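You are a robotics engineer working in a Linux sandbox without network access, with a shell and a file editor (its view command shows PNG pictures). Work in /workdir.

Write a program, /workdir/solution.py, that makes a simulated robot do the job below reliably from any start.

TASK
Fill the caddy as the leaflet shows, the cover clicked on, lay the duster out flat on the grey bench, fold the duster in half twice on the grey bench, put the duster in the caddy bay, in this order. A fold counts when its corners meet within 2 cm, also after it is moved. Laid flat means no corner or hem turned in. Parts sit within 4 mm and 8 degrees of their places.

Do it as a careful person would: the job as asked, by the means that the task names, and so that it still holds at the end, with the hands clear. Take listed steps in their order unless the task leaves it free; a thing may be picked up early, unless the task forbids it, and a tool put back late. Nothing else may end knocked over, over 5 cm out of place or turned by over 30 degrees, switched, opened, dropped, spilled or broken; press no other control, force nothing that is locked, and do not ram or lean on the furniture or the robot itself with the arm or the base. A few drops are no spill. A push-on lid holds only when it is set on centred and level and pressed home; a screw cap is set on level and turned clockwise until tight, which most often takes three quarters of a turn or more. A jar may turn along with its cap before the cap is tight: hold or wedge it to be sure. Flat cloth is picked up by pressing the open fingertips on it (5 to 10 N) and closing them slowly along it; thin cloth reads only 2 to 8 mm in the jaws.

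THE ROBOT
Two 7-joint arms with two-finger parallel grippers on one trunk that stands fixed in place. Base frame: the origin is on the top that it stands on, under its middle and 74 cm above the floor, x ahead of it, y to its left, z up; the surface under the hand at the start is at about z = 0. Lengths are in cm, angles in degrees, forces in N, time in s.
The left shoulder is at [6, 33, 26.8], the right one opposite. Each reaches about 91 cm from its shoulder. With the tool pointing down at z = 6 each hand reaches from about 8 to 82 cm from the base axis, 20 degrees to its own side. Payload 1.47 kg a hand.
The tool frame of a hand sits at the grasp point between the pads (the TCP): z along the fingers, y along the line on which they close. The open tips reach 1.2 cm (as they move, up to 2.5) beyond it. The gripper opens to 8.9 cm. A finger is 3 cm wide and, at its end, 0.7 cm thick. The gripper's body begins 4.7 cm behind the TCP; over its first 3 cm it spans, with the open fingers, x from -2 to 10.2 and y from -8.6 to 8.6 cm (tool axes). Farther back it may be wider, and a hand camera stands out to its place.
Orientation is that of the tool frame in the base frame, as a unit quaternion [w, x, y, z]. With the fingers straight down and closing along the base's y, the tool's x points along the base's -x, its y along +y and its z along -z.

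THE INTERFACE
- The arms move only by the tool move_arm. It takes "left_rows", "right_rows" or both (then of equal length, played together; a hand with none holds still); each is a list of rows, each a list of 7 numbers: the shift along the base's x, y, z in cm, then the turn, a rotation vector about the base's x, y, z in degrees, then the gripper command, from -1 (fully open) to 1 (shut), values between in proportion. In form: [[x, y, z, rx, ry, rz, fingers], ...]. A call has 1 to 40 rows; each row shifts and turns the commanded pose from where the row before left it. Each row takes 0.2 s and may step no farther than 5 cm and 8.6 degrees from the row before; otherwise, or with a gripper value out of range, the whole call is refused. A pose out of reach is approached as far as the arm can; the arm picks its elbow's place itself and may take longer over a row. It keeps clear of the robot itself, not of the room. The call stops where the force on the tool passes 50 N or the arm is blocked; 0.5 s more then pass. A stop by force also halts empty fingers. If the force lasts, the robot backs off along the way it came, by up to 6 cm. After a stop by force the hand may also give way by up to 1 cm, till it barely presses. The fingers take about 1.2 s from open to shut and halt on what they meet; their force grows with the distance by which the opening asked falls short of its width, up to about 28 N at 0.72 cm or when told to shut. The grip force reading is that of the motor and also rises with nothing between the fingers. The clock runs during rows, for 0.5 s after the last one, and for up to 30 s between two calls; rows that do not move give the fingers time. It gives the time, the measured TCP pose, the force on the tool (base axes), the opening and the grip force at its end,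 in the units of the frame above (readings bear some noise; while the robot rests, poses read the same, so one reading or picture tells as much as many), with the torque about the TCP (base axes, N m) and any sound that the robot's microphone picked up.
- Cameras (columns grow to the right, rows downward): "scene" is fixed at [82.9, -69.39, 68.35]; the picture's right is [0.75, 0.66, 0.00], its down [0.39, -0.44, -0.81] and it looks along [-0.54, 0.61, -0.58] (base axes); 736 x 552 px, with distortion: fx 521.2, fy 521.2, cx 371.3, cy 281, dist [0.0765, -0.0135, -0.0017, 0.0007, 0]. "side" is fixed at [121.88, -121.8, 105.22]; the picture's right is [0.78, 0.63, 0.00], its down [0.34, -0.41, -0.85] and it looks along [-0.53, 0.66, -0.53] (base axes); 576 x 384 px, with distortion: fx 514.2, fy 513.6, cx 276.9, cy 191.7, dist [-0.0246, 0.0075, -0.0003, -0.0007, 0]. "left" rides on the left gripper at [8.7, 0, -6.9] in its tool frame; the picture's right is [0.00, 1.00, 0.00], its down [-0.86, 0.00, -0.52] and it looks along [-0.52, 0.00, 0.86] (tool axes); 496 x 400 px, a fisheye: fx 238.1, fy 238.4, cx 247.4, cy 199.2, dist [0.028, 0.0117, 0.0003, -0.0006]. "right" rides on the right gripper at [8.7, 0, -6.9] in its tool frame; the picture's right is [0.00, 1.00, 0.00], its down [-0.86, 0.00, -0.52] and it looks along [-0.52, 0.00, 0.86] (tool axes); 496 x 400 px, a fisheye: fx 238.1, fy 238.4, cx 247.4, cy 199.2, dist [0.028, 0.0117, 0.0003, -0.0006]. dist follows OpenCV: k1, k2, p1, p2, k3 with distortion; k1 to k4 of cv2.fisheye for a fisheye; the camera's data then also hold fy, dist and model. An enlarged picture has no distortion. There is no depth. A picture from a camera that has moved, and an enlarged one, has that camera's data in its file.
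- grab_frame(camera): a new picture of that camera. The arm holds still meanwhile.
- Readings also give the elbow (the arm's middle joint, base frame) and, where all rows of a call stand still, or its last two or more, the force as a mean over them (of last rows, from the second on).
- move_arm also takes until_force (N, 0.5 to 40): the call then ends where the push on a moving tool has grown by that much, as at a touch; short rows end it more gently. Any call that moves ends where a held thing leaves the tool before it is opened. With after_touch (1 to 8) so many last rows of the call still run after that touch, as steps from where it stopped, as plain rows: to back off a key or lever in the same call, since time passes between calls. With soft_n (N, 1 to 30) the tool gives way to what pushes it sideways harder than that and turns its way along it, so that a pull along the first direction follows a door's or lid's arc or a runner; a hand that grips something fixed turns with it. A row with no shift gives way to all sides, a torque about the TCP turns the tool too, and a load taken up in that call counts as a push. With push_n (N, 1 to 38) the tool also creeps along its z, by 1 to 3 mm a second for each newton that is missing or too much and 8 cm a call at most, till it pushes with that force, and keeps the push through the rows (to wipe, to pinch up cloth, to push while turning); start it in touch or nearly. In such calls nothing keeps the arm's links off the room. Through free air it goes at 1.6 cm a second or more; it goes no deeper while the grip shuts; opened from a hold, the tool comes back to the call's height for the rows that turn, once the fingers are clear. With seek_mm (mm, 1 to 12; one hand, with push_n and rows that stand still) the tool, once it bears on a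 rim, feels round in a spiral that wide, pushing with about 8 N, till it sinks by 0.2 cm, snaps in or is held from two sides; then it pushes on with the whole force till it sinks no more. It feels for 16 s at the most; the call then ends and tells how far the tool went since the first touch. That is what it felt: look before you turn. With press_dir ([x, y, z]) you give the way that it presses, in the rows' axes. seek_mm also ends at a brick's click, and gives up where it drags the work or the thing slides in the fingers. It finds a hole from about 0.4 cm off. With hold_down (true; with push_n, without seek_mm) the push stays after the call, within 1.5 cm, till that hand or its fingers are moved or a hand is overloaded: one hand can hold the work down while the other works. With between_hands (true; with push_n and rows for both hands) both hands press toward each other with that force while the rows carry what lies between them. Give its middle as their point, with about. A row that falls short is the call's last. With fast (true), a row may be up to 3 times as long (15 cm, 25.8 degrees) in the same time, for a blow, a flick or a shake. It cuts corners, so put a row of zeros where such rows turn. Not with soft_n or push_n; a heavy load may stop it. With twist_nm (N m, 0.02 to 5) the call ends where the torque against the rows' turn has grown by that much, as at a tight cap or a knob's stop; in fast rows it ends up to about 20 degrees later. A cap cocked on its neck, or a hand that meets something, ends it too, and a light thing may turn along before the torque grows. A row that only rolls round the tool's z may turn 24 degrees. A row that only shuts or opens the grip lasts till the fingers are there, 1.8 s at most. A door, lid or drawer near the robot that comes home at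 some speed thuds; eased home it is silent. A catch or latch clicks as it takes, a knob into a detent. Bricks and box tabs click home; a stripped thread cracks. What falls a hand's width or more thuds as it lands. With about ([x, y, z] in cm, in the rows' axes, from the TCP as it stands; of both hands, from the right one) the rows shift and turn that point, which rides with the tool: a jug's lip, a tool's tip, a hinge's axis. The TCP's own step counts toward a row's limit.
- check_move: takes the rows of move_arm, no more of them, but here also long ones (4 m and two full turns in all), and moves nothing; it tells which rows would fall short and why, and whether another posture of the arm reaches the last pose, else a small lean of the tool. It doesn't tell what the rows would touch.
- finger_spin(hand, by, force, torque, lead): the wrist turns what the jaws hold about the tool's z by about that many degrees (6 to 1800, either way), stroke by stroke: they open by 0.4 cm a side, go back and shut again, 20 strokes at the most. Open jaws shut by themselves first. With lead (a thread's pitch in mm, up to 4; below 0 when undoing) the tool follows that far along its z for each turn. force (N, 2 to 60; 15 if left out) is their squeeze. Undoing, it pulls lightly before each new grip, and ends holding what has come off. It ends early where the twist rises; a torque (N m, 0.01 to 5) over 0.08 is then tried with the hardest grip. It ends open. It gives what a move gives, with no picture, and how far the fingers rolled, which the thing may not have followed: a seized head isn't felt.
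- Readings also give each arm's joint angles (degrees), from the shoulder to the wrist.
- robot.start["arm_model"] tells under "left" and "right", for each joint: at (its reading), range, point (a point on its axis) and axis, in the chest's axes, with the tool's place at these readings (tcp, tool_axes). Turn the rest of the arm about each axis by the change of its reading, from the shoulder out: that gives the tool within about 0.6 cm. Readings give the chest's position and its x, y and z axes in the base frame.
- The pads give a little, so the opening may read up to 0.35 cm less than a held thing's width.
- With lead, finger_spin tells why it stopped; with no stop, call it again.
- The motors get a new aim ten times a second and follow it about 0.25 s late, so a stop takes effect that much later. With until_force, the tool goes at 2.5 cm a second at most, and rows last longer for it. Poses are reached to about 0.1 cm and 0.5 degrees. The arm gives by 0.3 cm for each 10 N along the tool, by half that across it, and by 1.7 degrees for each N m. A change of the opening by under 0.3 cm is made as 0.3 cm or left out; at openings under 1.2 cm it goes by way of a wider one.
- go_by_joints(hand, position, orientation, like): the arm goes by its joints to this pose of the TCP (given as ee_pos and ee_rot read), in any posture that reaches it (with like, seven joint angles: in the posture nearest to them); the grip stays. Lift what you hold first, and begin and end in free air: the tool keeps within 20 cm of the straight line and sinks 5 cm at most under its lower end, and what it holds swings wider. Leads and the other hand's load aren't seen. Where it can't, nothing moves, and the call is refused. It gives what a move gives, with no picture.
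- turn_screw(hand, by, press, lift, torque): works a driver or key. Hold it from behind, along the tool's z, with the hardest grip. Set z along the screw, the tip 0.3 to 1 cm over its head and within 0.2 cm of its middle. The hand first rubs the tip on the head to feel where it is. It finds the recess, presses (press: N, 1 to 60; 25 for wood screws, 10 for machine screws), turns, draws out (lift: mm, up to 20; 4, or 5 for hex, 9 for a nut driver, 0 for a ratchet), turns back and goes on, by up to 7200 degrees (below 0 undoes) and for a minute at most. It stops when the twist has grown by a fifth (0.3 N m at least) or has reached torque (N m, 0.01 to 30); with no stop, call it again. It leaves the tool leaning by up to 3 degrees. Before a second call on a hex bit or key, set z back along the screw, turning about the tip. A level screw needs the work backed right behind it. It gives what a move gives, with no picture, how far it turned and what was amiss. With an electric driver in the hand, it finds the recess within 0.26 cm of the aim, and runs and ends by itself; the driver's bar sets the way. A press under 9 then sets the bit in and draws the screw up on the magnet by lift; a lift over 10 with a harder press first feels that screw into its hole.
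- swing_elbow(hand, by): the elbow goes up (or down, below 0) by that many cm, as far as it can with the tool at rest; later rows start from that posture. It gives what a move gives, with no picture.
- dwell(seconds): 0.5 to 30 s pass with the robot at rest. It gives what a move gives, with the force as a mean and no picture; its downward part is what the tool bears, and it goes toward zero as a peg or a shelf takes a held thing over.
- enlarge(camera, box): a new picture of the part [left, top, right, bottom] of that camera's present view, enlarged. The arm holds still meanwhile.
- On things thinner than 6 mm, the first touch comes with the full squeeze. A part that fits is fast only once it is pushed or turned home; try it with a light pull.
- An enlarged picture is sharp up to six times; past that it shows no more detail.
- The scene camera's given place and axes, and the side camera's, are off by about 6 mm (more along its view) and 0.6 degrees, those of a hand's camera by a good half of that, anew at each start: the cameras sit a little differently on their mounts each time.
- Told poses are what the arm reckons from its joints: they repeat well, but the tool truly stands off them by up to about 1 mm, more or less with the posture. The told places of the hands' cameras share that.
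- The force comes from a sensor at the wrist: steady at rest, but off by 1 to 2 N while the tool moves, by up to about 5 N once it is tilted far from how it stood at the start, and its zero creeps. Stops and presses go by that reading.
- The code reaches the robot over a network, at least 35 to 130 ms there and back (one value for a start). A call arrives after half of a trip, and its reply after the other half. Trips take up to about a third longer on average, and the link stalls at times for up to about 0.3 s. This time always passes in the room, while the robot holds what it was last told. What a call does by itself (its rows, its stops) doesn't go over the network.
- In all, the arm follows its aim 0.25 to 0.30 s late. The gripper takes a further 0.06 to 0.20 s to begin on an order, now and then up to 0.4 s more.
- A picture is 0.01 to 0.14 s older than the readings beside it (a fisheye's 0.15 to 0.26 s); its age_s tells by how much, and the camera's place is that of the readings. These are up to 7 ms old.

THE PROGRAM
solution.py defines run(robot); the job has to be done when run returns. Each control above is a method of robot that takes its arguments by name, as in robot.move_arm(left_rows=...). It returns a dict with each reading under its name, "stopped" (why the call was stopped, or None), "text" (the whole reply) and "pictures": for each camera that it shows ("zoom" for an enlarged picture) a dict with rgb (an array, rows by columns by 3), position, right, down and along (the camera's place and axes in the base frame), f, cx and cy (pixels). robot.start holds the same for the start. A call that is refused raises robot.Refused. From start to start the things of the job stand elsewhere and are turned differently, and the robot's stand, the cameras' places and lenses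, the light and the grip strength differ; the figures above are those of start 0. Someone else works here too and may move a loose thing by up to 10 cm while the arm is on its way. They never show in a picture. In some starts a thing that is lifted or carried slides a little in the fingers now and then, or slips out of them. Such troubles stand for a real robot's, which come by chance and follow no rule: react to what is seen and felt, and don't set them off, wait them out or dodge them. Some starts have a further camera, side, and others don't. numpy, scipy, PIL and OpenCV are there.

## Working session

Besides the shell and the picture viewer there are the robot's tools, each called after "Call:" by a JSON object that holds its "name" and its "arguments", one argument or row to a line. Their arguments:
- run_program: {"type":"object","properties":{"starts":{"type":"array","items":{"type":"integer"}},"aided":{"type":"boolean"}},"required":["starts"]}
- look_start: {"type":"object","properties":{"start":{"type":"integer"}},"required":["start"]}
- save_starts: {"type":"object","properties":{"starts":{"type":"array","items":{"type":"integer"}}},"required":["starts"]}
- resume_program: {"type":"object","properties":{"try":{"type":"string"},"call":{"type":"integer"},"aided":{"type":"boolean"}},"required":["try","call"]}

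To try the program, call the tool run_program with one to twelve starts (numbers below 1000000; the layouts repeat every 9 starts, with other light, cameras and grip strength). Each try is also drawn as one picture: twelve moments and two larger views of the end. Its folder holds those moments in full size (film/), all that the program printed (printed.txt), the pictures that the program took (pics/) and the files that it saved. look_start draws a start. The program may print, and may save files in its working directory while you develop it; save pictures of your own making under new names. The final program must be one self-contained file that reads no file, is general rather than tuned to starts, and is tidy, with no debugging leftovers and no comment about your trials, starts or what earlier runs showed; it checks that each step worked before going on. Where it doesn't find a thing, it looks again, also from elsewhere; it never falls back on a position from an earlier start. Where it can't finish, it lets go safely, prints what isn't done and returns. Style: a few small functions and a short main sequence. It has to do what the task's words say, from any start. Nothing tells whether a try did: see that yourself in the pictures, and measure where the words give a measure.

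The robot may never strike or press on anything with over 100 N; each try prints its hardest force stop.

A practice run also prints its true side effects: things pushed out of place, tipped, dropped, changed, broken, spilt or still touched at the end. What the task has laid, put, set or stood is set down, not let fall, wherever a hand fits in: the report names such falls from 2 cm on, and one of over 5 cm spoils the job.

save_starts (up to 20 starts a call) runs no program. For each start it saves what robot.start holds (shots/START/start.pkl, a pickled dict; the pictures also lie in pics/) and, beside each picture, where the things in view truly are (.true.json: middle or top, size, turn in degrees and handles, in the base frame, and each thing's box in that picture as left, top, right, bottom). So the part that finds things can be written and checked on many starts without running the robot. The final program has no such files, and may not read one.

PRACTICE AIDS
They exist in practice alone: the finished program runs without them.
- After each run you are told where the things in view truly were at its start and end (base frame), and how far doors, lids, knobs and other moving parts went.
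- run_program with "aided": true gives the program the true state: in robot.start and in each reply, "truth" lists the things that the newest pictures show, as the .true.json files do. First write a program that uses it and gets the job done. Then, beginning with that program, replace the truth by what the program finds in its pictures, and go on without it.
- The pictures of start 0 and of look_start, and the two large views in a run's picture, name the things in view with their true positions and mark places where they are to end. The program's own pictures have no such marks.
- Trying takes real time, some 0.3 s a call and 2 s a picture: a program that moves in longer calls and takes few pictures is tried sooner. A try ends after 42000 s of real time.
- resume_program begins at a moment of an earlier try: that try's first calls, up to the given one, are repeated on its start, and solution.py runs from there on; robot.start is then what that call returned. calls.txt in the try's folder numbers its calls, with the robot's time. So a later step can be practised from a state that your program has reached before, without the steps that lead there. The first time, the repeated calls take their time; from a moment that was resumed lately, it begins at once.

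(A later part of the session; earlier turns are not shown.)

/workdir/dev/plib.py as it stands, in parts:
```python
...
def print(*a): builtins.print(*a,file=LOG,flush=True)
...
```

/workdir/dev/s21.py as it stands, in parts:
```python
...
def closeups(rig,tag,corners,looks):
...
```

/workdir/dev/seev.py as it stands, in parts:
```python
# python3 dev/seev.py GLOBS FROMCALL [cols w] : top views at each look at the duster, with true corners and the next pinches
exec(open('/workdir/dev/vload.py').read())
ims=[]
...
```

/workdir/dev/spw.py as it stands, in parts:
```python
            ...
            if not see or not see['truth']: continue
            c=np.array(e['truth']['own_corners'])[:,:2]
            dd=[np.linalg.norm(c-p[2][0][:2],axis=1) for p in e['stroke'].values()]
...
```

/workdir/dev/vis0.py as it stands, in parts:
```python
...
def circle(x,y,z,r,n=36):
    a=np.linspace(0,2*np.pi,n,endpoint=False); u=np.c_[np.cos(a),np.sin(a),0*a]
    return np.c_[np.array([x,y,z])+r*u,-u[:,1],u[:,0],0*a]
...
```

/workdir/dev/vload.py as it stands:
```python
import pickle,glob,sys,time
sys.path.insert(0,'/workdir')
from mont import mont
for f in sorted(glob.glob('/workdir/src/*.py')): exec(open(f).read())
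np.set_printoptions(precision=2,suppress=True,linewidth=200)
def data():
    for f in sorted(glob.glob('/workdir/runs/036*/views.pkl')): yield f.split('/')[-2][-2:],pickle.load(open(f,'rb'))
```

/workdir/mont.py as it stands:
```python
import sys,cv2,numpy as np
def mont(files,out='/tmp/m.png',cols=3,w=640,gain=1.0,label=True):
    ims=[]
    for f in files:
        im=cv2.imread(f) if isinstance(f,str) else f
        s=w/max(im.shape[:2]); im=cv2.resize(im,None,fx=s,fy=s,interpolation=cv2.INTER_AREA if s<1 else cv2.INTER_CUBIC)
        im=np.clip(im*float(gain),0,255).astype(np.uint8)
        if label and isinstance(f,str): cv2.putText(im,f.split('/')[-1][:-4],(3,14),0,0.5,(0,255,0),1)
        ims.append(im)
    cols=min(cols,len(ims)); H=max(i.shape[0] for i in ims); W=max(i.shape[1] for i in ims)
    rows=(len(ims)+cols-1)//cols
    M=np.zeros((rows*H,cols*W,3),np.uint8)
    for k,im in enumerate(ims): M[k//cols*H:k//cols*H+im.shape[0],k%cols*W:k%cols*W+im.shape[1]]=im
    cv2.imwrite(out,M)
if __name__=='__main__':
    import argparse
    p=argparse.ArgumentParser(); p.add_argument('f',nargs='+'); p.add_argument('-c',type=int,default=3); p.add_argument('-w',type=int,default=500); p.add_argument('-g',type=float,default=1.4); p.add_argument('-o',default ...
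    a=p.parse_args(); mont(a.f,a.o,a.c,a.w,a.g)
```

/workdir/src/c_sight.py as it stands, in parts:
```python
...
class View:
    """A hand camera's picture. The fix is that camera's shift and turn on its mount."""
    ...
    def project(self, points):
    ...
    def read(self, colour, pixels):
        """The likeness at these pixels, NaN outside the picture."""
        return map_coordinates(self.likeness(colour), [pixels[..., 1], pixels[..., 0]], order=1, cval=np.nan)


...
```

View /tmp/m1.png

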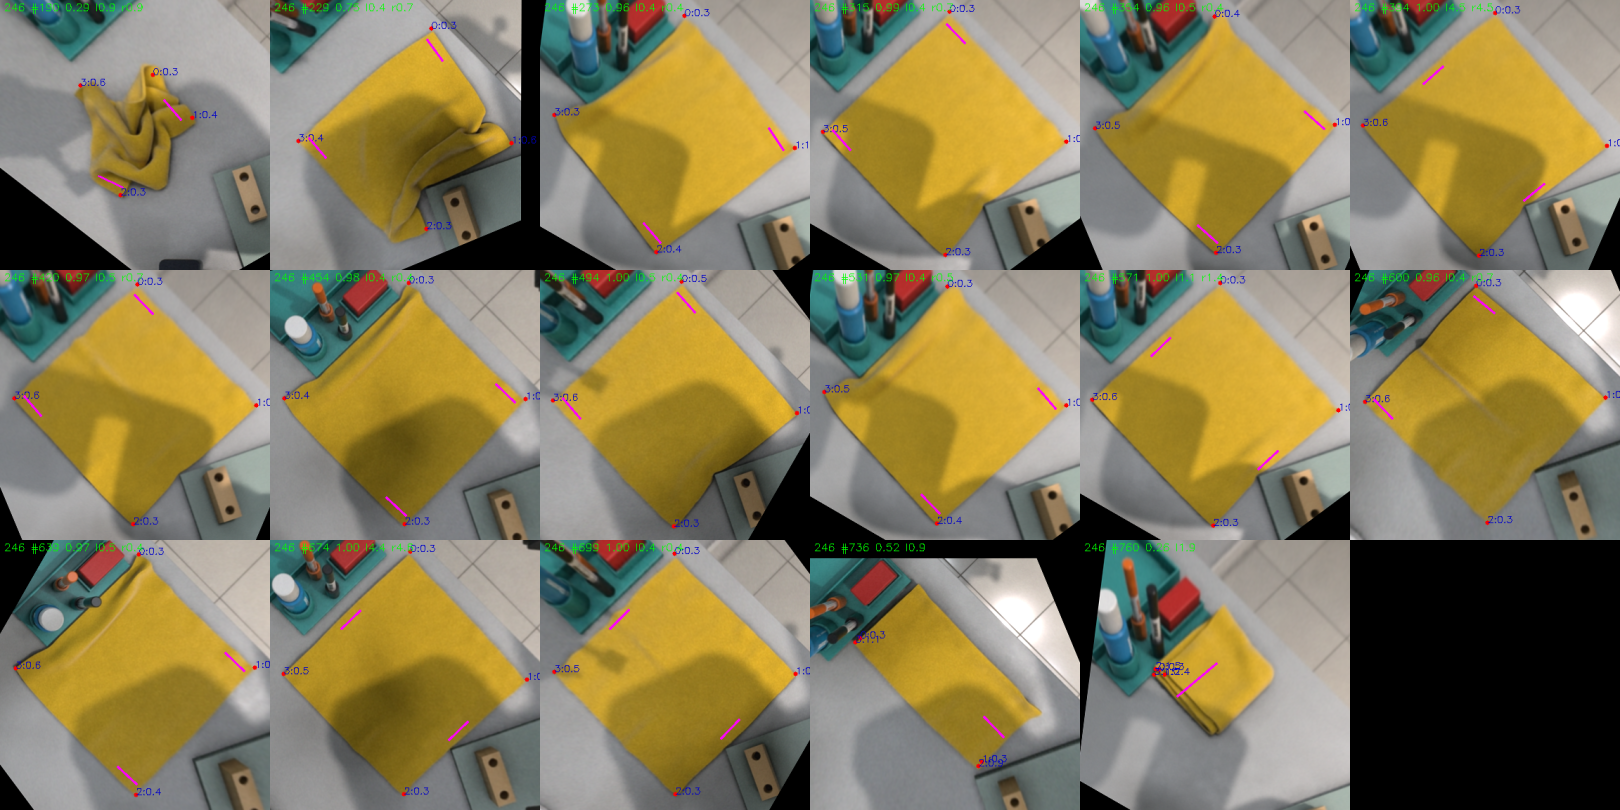

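View /tmp/m2.png

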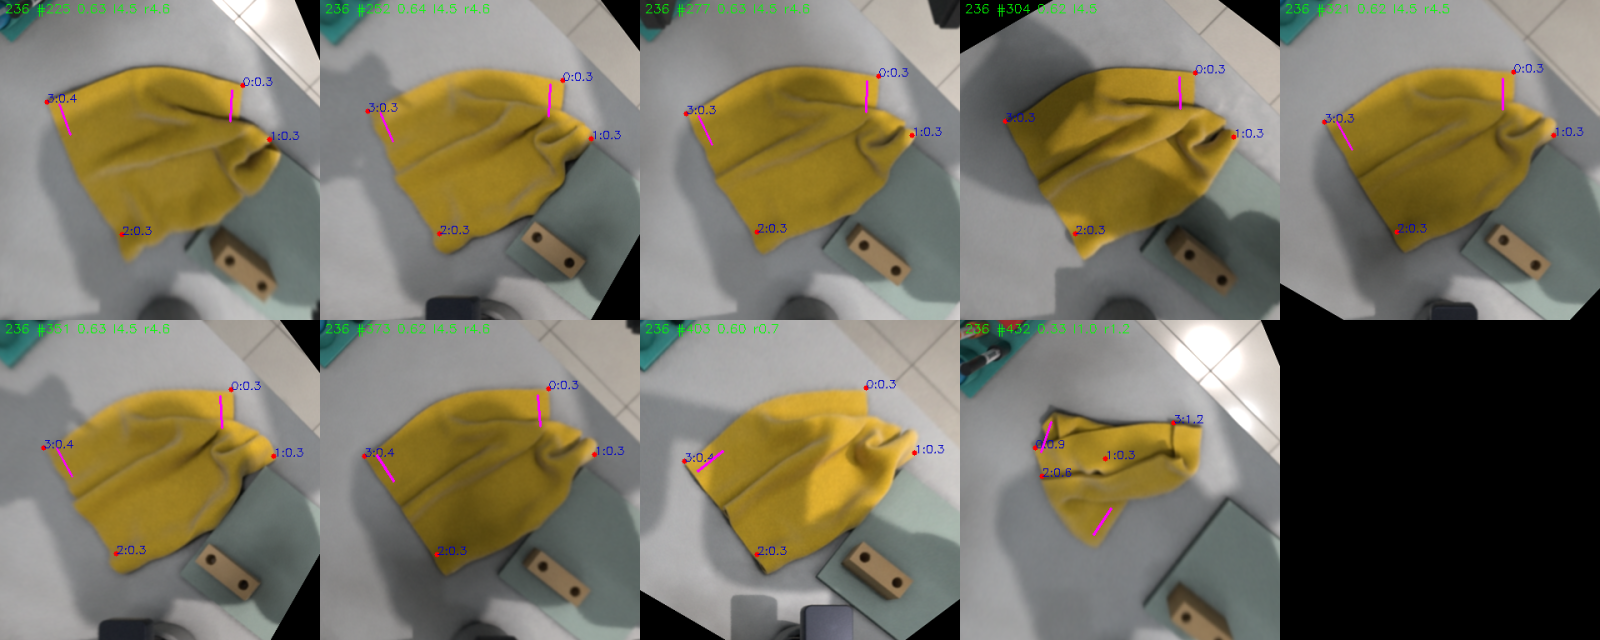

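```bash
cd /workdir && for s in 236 246 231; do grep -B4 -E "pinch missed|slipped" runs/099_start$s/log.txt | grep -E "push_n': 10|slipped|left the" | cut -c1-220; echo; done; grep -E "push_n': 10" runs/099_start246/log.txt | cut -c1-20,70-220
```

```text
[542 #235]   move_arm {'push_n': 10, 'press_dir': [0, 0, -1]} l [29.6  13.93  2.95] F[ 1.7  1.5 11.4] w0.45 r [31.17 -8.43  3.36] F[ 0.5 -0.7  9.2] w0.0 
[618 #262]   move_arm {'push_n': 10, 'press_dir': [0, 0, -1]} l [28.57 13.56  2.95] F[ 0.1  1.7 10.7] w0.48 r [32.21 -8.34  3.34] F[ 0.4 -1.6 10.7] w0.0 
[680 #286]   move_arm {'push_n': 10, 'press_dir': [0, 0, -1]} l [27.8  13.64  2.81] F[0.4 1.1 9.7] w0.48 r [32.4  -8.33  3.37] F[ 0.4 -0.3 10. ] w0.0 
[751 #311]   move_arm {'push_n': 10, 'press_dir': [0, 0, -1]} l [33.17 -7.97  3.3 ] F[0.  0.4 9.2] w0.0 
[802 #331]   move_arm {'push_n': 10, 'press_dir': [0, 0, -1]} l [27.29 13.38  2.8 ] F[1.7 1.8 9.4] w0.45 r [33.05 -8.19  3.42] F[-0.2 -0.7  9.6] w0.0 
[879 #361]   move_arm {'push_n': 10, 'press_dir': [0, 0, -1]} l [26.53 13.15  2.81] F[ 0.5  2.1 10.3] w0.48 r [33.57 -8.18  3.39] F[-1.1 -1.5 10.3] w0.0 
[944 #383]   move_arm {'push_n': 10, 'press_dir': [0, 0, -1]} l [26.01 12.75  2.81] F[ 1.6  2.4 10. ] w0.48 r [33.87 -7.6   3.55] F[ 0.7 -0.8  8.9] w0.0 

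[945 #402]   move_arm {'push_n': 10, 'press_dir': [0, 0, -1]} l [42.16 14.82  3.02] F[ 1.9 -1.7  9.4] w0.44 r [22.37 -1.89  3.36] F[ 1.7 -4.6 10. ] w0.0 
[1368 #579]   move_arm {'push_n': 10, 'press_dir': [0, 0, -1]} l [42.43 14.96  3.14] F[-0.2  0.5  2.5] w1.08 r [23.2  -2.8   3.41] F[ 0.  -0.1  0.2] w1.36 stopped in row 18 (right hand): the held thing left the tool
[1374 #580] PRINT Setback (folding and stowing the duster): it slipped out of the fingers
[1622 #684]   move_arm {'push_n': 10, 'press_dir': [0, 0, -1]} l [41.97 16.16  3.01] F[ 1.2 -0.5 10.7] w0.48 r [23.12 -1.47  2.79] F[ 1.8 -1.7  9.3] w0.04 

[1687 #712]   move_arm {'push_n': 10, 'press_dir': [0, 0, -1]} l [ 41.1  -10.36   3.13] F[ 1.  -2.7 10.4] w0.48 

[200 #91]   move_arm -1]} l [46.5  24.36 12.15] F[ 0.1 -0.5  1.6] w2.88 stopped in row 3 (left hand): it sank and bears again, or is the left tool went since the first tou
[220 #104]   move_ar6 24.3  15.07] F[-1.7  0.3  9.7] w0.0 
[262 #126]   move_ar, -1]} l [48.08 18.37  9.32] F[ 1.1 -3.8  9.6] w1.36  the left tool went since the first touch: [-0.51, -0.26, -0.01]
[449 #200]   move_ar5 16.49  3.21] F[-1.5 -1.7 10.3] w0.88 r [33.75  5.68  3.18] F[-0.8 -1.  10.1] w0.88 
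[544 #239]   move_ar3 14.79  3.01] F[1.1 0.7 8.5] w0.44 r [43.43 -4.31  2.85] F[2.2 1.8 9.9] w0.68 
[653 #282]   move_ar8 13.34  3.17] F[-0.7 -1.5  9.6] w0.4 r [37.35 -6.98  2.8 ] F[-1.9 -0.6 10. ] w0.44 
[758 #325]   move_ar4 20.58  3.  ] F[1.5 1.3 9.6] w0.44 r [49.43  1.86  2.88] F[ 1.4  2.7 10.1] w0.68 
[855 #364]   move_ar1 10.54  3.04] F[-0.6  0.1 11.8] w0.52 r [40.35 -7.07  2.8 ] F[-2.7 -1.4 11.6] w0.44 
[945 #402]   move_ar6 14.82  3.02] F[ 1.9 -1.7  9.4] w0.44 r [22.37 -1.89  3.36] F[ 1.7 -4.6 10. ] w0.0 
[1009 #428]   move_a2  21.3   3.01] F[1.8 0.6 9.7] w0.48 r [49.33  2.99  2.9 ] F[ 1.5  2.3 10. ] w0.68 
[1097 #463]   move_a55 10.67  3.  ] F[-0.3 -1.8  7.8] w0.44 r [39.57 -7.48  2.83] F[-1.8 -1.1  9.1] w0.44 
[1187 #502]   move_a57 20.37  3.04] F[0.9 1.6 9.9] w0.48 r [49.48  1.65  2.83] F[ 1.4  1.3 10.1] w0.44 
[1282 #541]   move_a27 11.6   3.14] F[-1.  -2.   9.6] w0.44 r [38.69 -7.29  2.82] F[-2.5 -1.1 10.3] w0.48 
[1368 #579]   move_a43 14.96  3.14] F[-0.2  0.5  2.5] w1.08 r [23.2  -2.8   3.41] F[ 0.  -0.1  0.2] w1.36 stopped in row 18 (right hand): the held thing left the tool
[1441 #610]   move_a3  21.89  2.99] F[ 0.8  1.  10.4] w0.44 r [49.04  5.3   2.89] F[ 1.5  2.5 10.2] w0.68 
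[1534 #648]   move_a73 10.6   3.05] F[-0.7 -1.2  8.5] w0.48 r [39.94 -7.14  2.82] F[-2.9 -0.9 10.3] w0.44 
[1622 #684]   move_a97 16.16  3.01] F[ 1.2 -0.5 10.7] w0.48 r [23.12 -1.47  2.79] F[ 1.8 -1.7  9.3] w0.04 
[1686 #710]   move_a43 17.    3.05] F[ 1.9 -1.2 10.9] w0.44 r [23.05 -1.2   2.82] F[ 1.1 -2.7 10.6] w0.44 
[1748 #741]   move_a28 -4.59  3.42] F[-1.5 -1.7 10.4] w0.88 
[1819 #779]   move_a97  7.97  3.78] F[-0.9  1.7 10.2] w1.88 
```

```bash
cd /workdir && python3 dev/f1v.py '099*' 1 4 400; cp /tmp/m.png /tmp/m1.png; python3 dev/f1v.py '099*' 2 5 320
```

```text
(no output)
```

View /tmp/m1.png

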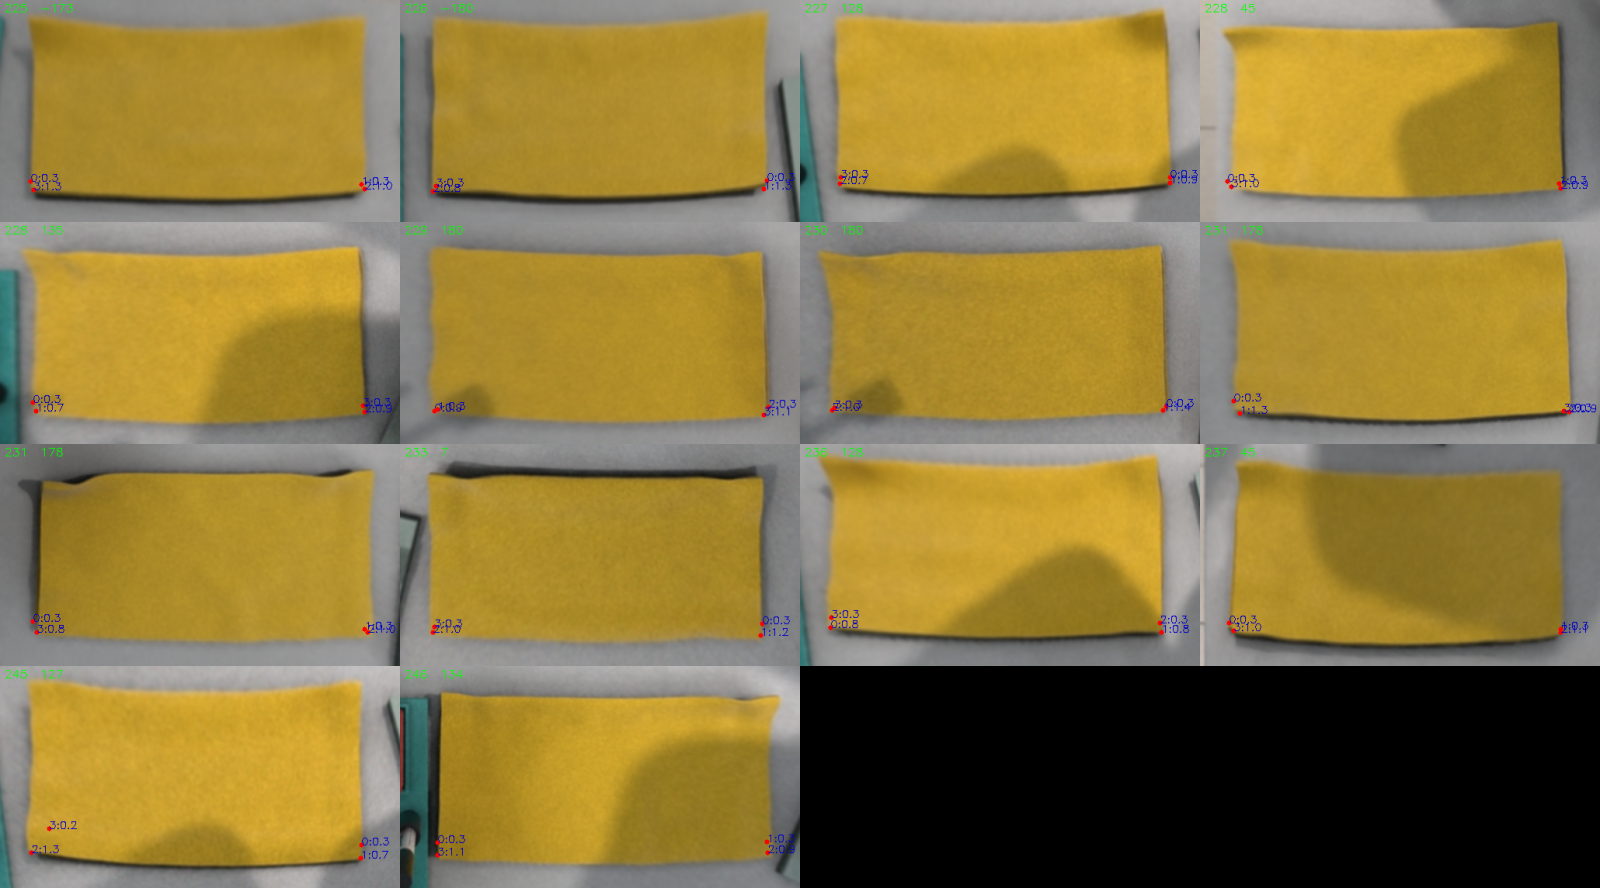

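View /tmp/m.png

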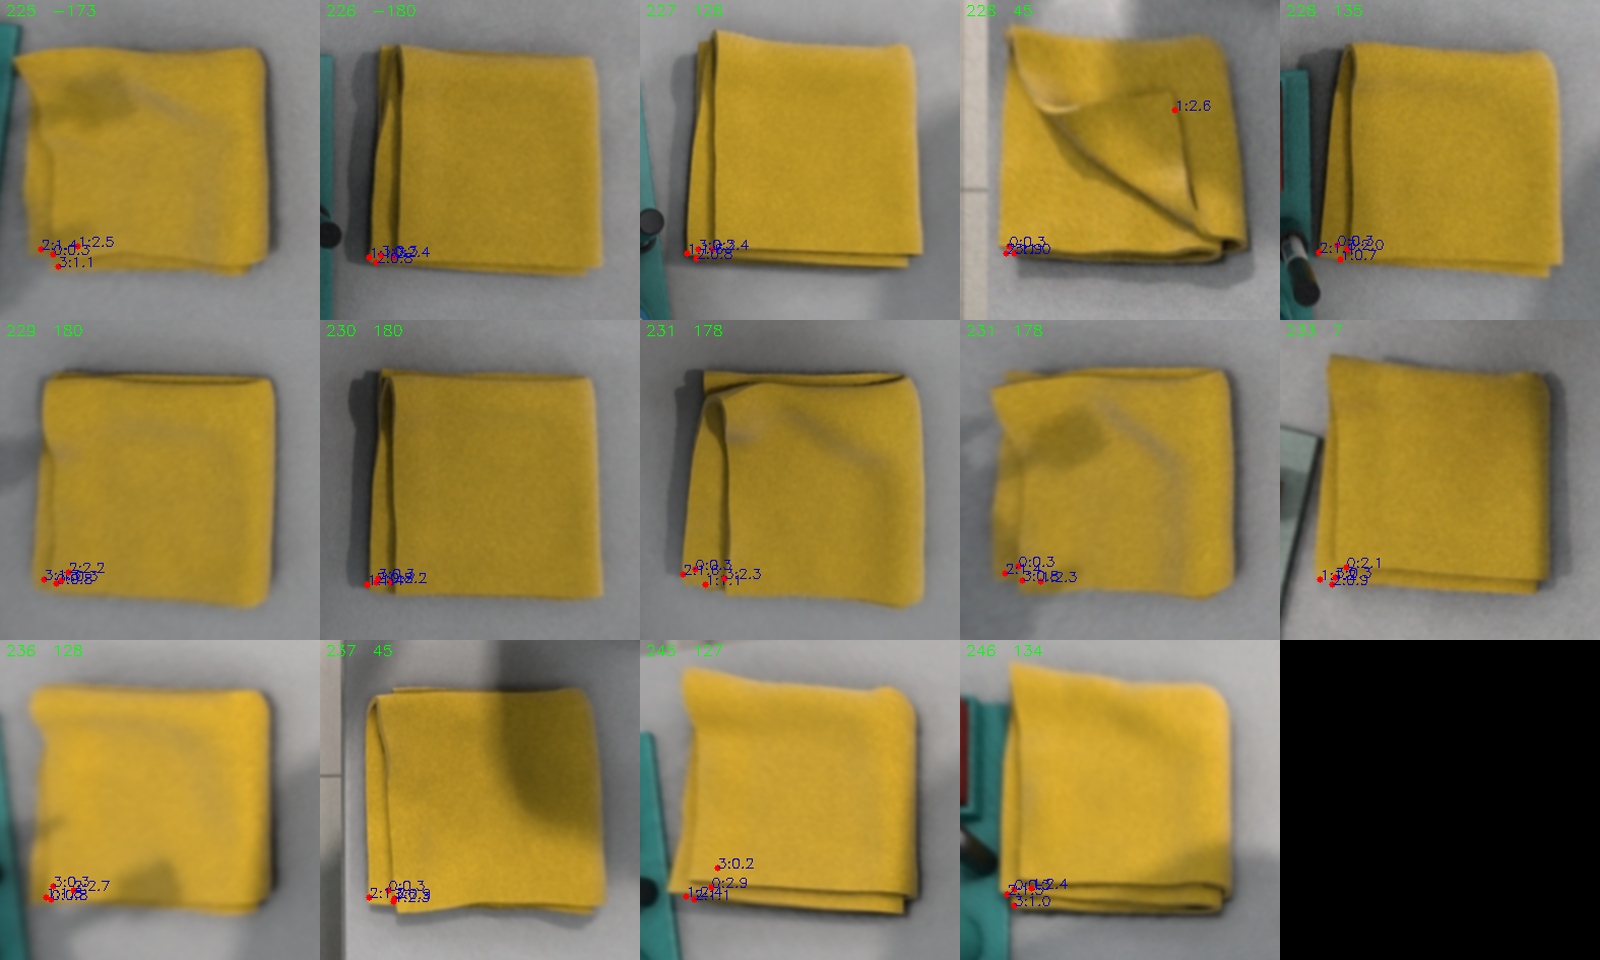

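```bash
cd /workdir; cat > dev/cu.py <<'EOF'
# python3 dev/cu.py GLOB TAG cols w [slice]
exec(open('/workdir/dev/vload.py').read())
ims=[]
for d in sum((sorted(glob.glob('/workdir/runs/'+g)) for g in sys.argv[1].split(',')),[]):
  for c in pickle.load(open(d+'/closeups.pkl','rb')):
    if c['tag']!=sys.argv[2]: continue
    V=View(c['pic'],c['hand'],c['fix']); im=c['pic']['rgb'][...,::-1]; im=np.clip(im*(225/np.percentile(im,98)),0,255).astype(np.uint8).copy()
    if c['truth']:
        for q in V.project(np.array(c['truth']['own_corners'])): cv2.circle(im,tuple(int(x) for x in q),2,(0,0,255),-1)
    cv2.putText(im,'%s %d/%d'%(d[-3:],c['off'],c['tilt']),(5,25),0,.9,(0,255,0),2); ims.append(im)
if len(sys.argv)>5: ims=eval('ims[%s]'%sys.argv[5])
print(ims[0].shape); mont(ims,cols=int(sys.argv[3]),w=int(sys.argv[4]))
EOF
python3 dev/cu.py '099*' pat 8 210
```

```text
(496, 496, 3)
```

View /tmp/m.png

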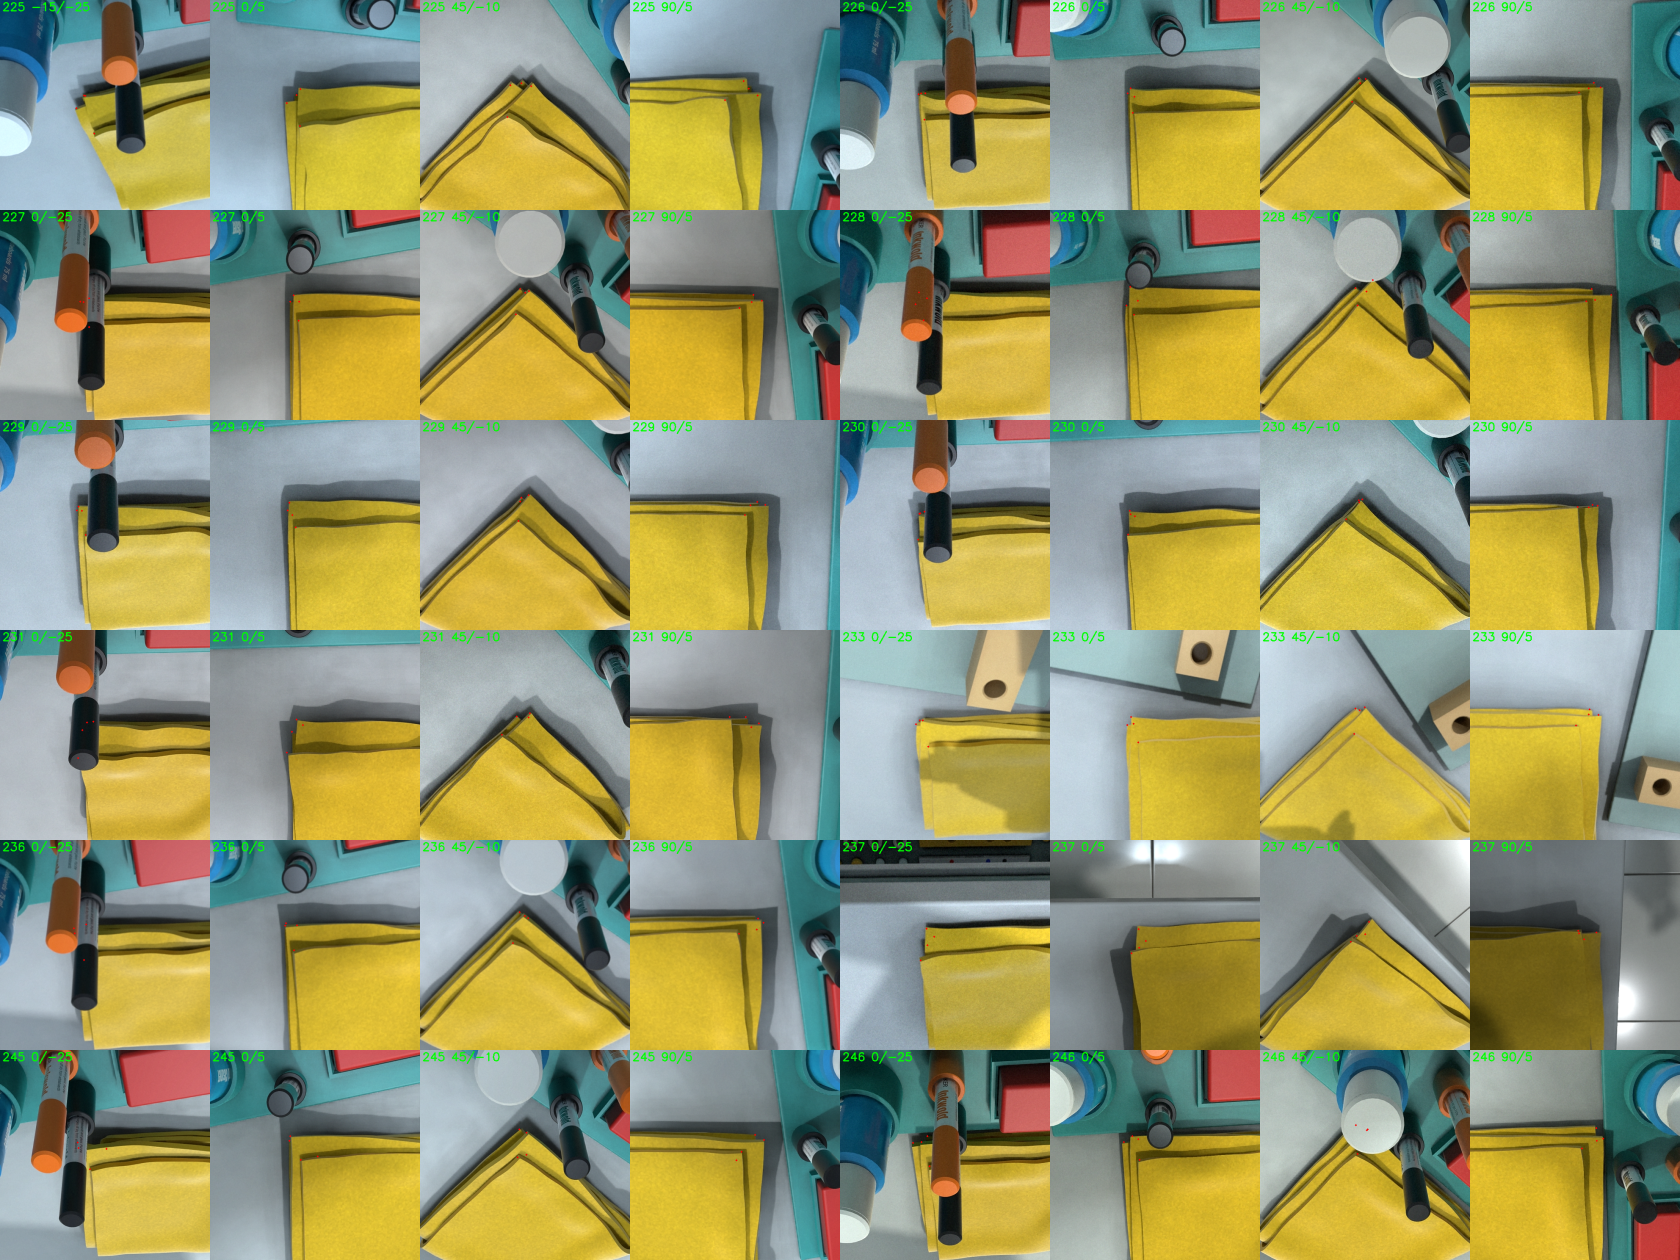

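```bash
cd /workdir && for s in 099_start246 099_start245 092_start219 099_start236; do echo == $s; awk '/SEE/{exit} {print}' runs/$s/log.txt | grep -E "move_arm|fit 2 \['caddy|find (black|orange|eraser)" | sed -E "s/stopped in row.*(the left tool went|$)/\1/; s/'press_dir': \[0, 0, -1\]//; s/move_arm//" | cut -c1-150; done
```

```text
== 099_start246
[106 #54] find black marker [20.02 -7.53  1.08] yaw -133 up 1.00 0.71
[106 #54] find orange marker [14.8  -9.34  1.08] yaw 50 up 1.00 0.80
[106 #54] find eraser [ 20.5  -18.02   0.6 ] yaw -161 up 1.00 0.75
[133 #60]    {'until_force': 5} l [  8.72 -11.53   7.8 ] F[0.7 0.  0.4] w5.4 
[146 #67]    {'until_force': 4} l [46.43 24.3   7.54] F[0.1 0.  0.4] w3.64 
[167 #75] fit 2 ['caddy'] [-0.05 -0.05 -0.  ] 0.75
[183 #82]    {'until_force': 5} l [ 11.06 -21.22   3.77] F[0.1 0.1 0.1] w4.6 
[196 #89]    {'until_force': 4} l [46.35 24.23 13.39] F[0.6 0.1 1.4] w2.88 
[199 #90]    {'until_force': 6} l [46.41 24.26 13.33] F[0.9 0.3 1.3] w2.88 
[200 #91]    {'push_n': 10, 'seek_mm': 5, } l [46.5  24.36 12.15] F[ 0.1 -0.5  1.6] w2.88 
[213 #98] fit 2 ['caddy'] [-0.03  0.04 -0.  ] 0.74
[220 #104]    {'push_n': 10, } l [46.46 24.3  15.07] F[-1.7  0.3  9.7] w0.0 
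[222 #105]    {'push_n': 18, } l [46.48 24.28 14.97] F[-4.2  0.7 17.2] w0.0  heard: snap
[239 #111] fit 2 ['caddy'] [-0.1  0.  -0. ] 0.75
[246 #117]    {'until_force': 5} l [20.03 -7.53 10.04] F[0.2 0.4 0.4] w3.16 
[257 #124]    {'until_force': 4} l [48.55 18.57 12.69] F[0.1 0.5 0.7] w1.36 
[261 #125]    {'until_force': 6} l [48.56 18.7  12.42] F[0.1 0.4 0.5] w1.36 
[262 #126]    {'push_n': 10, 'seek_mm': 5, } l [48.08 18.37  9.32] F[ 1.1 -3.8  9.6] w1.36  the left tool went since the first touch: [-0.51, -0.26, -
[292 #134] fit 2 ['caddy'] [-0.33 -0.64 -0.  ] 0.69
[304 #140]    {'until_force': 5} l [14.83 -9.36 10.12] F[-0.1  0.6  0.8] w3.12 
[315 #147]    {'until_force': 4} l [51.18 21.12 12.49] F[-0.4  0.4  0.2] w1.36 
[322 #148]    {'until_force': 6} l [51.24 21.13  9.37] F[-0.1  0.4  1.1] w1.36 
[336 #156] fit 2 ['caddy'] [-0.02  0.04 -0.  ] 0.65
[345 #162]    {'until_force': 5} l [ 21.18 -17.77   4.92] F[-0.3  0.3  0.7] w5.24 
[356 #169]    {'until_force': 4} l [55.2  14.38  4.66] F[-0.6  0.5  2. ] w3.6 
[375 #177] fit 2 ['caddy'] [ 0.02 -0.03 -0.  ] 0.59
== 099_start245
[90 #49] find black marker [14.2  -7.69  1.25] yaw 94 up 1.00 0.79
[90 #49] find orange marker [ 10.82 -11.99   1.32] yaw -152 up 1.00 0.86
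[90 #49] find eraser [ 20.19 -16.21   0.93] yaw -128 up 1.00 0.70
[113 #55]    {'until_force': 5} l [  6.87 -17.1    8.2 ] F[-0.1  0.1  0.5] w5.39 
[125 #62]    {'until_force': 4} l [46.41 24.21  7.89] F[-0.5  0.1  1. ] w3.67 
[145 #70] fit 2 ['caddy'] [-0.02  0.01 -0.  ] 0.75
[166 #76]    {'until_force': 5} l [ 14.04 -24.02   4.11] F[-0.3  0.1  0.6] w4.6 
[179 #83]    {'until_force': 4} l [46.38 24.21 12.46] F[-0.2  0.   1.6] w2.88 
[191 #90] fit 2 ['caddy'] [-0.06 -0.04 -0.  ] 0.72
[197 #96]    {'push_n': 10, } l [46.52 24.12 15.04] F[-1.5  0.5  9.2] w0.0 
[200 #97]    {'push_n': 18, } l [46.65 24.05 14.96] F[-3.   0.1 17.9] w0.0  heard: snap
[217 #103] fit 2 ['caddy'] [ 0.03  0.02 -0.  ] 0.77
[226 #109]    {'until_force': 5} l [14.23 -7.67 10.29] F[-0.3 -0.1  0.3] w3.08 
[237 #116]    {'until_force': 4} l [48.75 18.51  9.53] F[0.2 0.4 1.4] w1.36 
[254 #124] fit 2 ['caddy'] [-0.32  0.11 -0.  ] 0.59
[263 #130]    {'until_force': 5} l [ 10.79 -11.93  10.32] F[-0.1  0.2  0.5] w3.04 
[275 #137]    {'until_force': 4} l [51.46 21.71  9.63] F[-0.1  0.1  1.2] w1.36 
[299 #145] fit 2 ['caddy'] [ 0.08 -0.16 -0.  ] 0.65
[308 #151]    {'until_force': 5} l [ 20.74 -15.52   5.18] F[-0.3  0.   0.6] w5.24 
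[320 #158]    {'until_force': 4} l [55.62 14.88  5.83] F[0.2 0.  0. ] w3.61 
[324 #159]    {'until_force': 6} l [55.65 14.86  5.78] F[-0.1  0.4 -0.3] w3.61 
[325 #160]    {'push_n': 10, 'seek_mm': 5, } l [55.75 14.35  4.85] F[2.  3.  9.4] w3.61  the left tool went since the first touch: [0.08, -0.53, -0.01
[357 #168] fit 2 ['caddy'] [ 0.36 -0.47 -0.  ] 0.58
== 092_start219
[103 #54] find black marker [20.17 -7.58  1.2 ] yaw -2 up 1.00 0.73
[103 #54] find orange marker [14.95 -9.4   1.17] yaw 52 up 1.00 0.84
[103 #54] find eraser [ 20.62 -18.02   0.87] yaw 19 up 1.00 0.75
[130 #60]    {'until_force': 5} l [  8.77 -11.46   7.92] F[0.  0.2 0.2] w5.39 
[142 #67]    {'until_force': 4} l [46.47 24.36  7.65] F[-0.9 -0.1  0.1] w3.63 
[165 #75] fit 2 ['caddy'] [ 0.01 -0.1  -0.  ] 0.76
[182 #82]    {'until_force': 5} l [ 11.08 -21.29   3.92] F[ 0.5 -0.6 -0.1] w4.56 
[195 #89]    {'until_force': 4} l [46.45 24.24 12.24] F[0.1 0.  1. ] w2.79 
[207 #96] fit 2 ['caddy'] [-0.05  0.03 -0.  ] 0.71
[213 #102]    {'push_n': 10, } l [46.52 24.22 15.02] F[-1.7 -0.4  9.5] w0.0 
[216 #103]    {'push_n': 18, } l [46.69 24.12 15.  ] F[-3.7 -0.4 17.7] w0.0 
[218 #104]    {'push_n': 26, } l [46.72 24.1  14.91] F[-7.3  0.3 27.2] w0.0  heard: snap
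[235 #110] fit 2 ['caddy'] [-0.01 -0.   -0.  ] 0.77
[243 #116]    {'until_force': 5} l [20.05 -7.58 10.15] F[-0.3  0.2  0.3] w3.04 
[254 #123]    {'until_force': 4} l [48.71 18.66 12.57] F[-0.1  0.2 -0.3] w1.36 
[257 #124]    {'until_force': 6} l [48.75 18.65 12.58] F[-0.3 -0.1  0.3] w1.36 
[258 #125]    {'push_n': 10, 'seek_mm': 5, } l [48.43 18.16  9.39] F[ 2.6 -2.2  7.4] w1.36  the left tool went since the first touch: [-0.37, -0.49, -
[288 #133] fit 2 ['caddy'] [-0.18 -0.66 -0.  ] 0.69
[301 #139]    {'until_force': 5} l [14.91 -9.39 10.15] F[-0.3 -0.2  0.5] w3.13 
[313 #146]    {'until_force': 4} l [51.62 21.05  9.45] F[ 0.2 -0.4  0.8] w1.36 
[333 #154] fit 2 ['caddy'] [ 0.02 -0.01 -0.  ] 0.67
[342 #160]    {'until_force': 5} l [ 21.49 -17.65   5.11] F[ 0.3 -0.4  0.6] w5.27 
[353 #167]    {'until_force': 4} l [55.66 14.28  5.82] F[-0.2 -0.1  1.1] w3.6 
[358 #168]    {'until_force': 6} l [55.68 14.3   5.75] F[-0.2  0.4  0.3] w3.6 
[359 #169]    {'push_n': 10, 'seek_mm': 5, } l [55.06 14.06  4.77] F[ 0.6 -2.6 10.4] w3.6  the left tool went since the first touch: [-0.63, -0.2, -0.
[390 #177] fit 2 ['caddy'] [-0.34 -0.16 -0.  ] 0.59
== 099_start236
[90 #50] find black marker [14.16 -7.54  1.14] yaw -91 up 1.00 0.75
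[90 #50] find orange marker [ 10.75 -11.86   1.17] yaw 74 up 1.00 0.84
[90 #50] find eraser [ 20.16 -16.09   0.84] yaw -128 up 1.00 0.66
[112 #56]    {'until_force': 5} l [  6.77 -16.93   7.91] F[ 0.   0.4 -0.2] w5.41 
[124 #63]    {'until_force': 4} l [46.42 24.23  7.62] F[-0.6  0.8  0.5] w3.68 
[144 #71] fit 2 ['caddy'] [ 0.   -0.01 -0.  ] 0.72
[162 #77]    {'until_force': 5} l [ 14.05 -23.95   4.16] F[0.  0.5 0. ] w4.56 
[175 #84]    {'until_force': 4} l [46.51 24.22 13.6 ] F[-0.3  0.5  0.7] w2.88 
[178 #85]    {'until_force': 6} l [46.54 24.21 13.62] F[-0.4  0.6  0.9] w2.88 
[179 #86]    {'push_n': 10, 'seek_mm': 5, } l [46.76 23.78 12.57] F[0.7 3.9 6.9] w2.88  the left tool went since the first touch: [0.19, -0.51, 0.08]
[207 #94] fit 2 ['caddy'] [ 0.18  0.   -0.  ] 0.71
[213 #100]    {'push_n': 10, } l [46.79 24.17 15.02] F[-1.9 -0.4 10.6] w0.0 
[216 #101]    {'push_n': 18, } l [46.94 24.09 15.  ] F[-3.6 -0.4 19.2] w0.0 
[218 #102]    {'push_n': 26, } l [46.95 24.04 14.91] F[-6.8  0.2 25.9] w0.0  heard: snap
[235 #108] fit 2 ['caddy'] [0.13 0.12 0.  ] 0.73
[244 #114]    {'until_force': 5} l [14.19 -7.51 10.13] F[0. 0. 0.] w3.12 
[255 #121]    {'until_force': 4} l [49.12 18.62 12.57] F[0.1 0.2 0.1] w1.36 
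[258 #122]    {'until_force': 6} l [49.1  18.65 12.54] F[ 0.1  0.1 -0.2] w1.36 
[260 #123]    {'push_n': 10, 'seek_mm': 5, } l [49.44 18.03  9.4 ] F[2.7 1.5 6.4] w1.36  the left tool went since the first touch: [0.23, -0.52, -0.02
[291 #131] fit 2 ['caddy'] [ 0.36 -0.52  0.  ] 0.65
[303 #137]    {'until_force': 5} l [ 10.82 -11.81  10.18] F[ 0.3 -0.1  0.1] w3.07 
[315 #144]    {'until_force': 4} l [52.61 21.08  9.46] F[-0.1 -0.1  0.7] w1.36 
[335 #152] fit 2 ['caddy'] [-0.06 -0.02 -0.  ] 0.62
[344 #158]    {'until_force': 5} l [ 20.73 -15.39   5.11] F[0.2 0.4 0.2] w5.28 
[355 #165]    {'until_force': 4} l [56.66 14.36  4.81] F[ 0.4 -0.3  0.7] w3.6 
[374 #173] fit 2 ['caddy'] [ 0.01  0.03 -0.  ] 0.57
```

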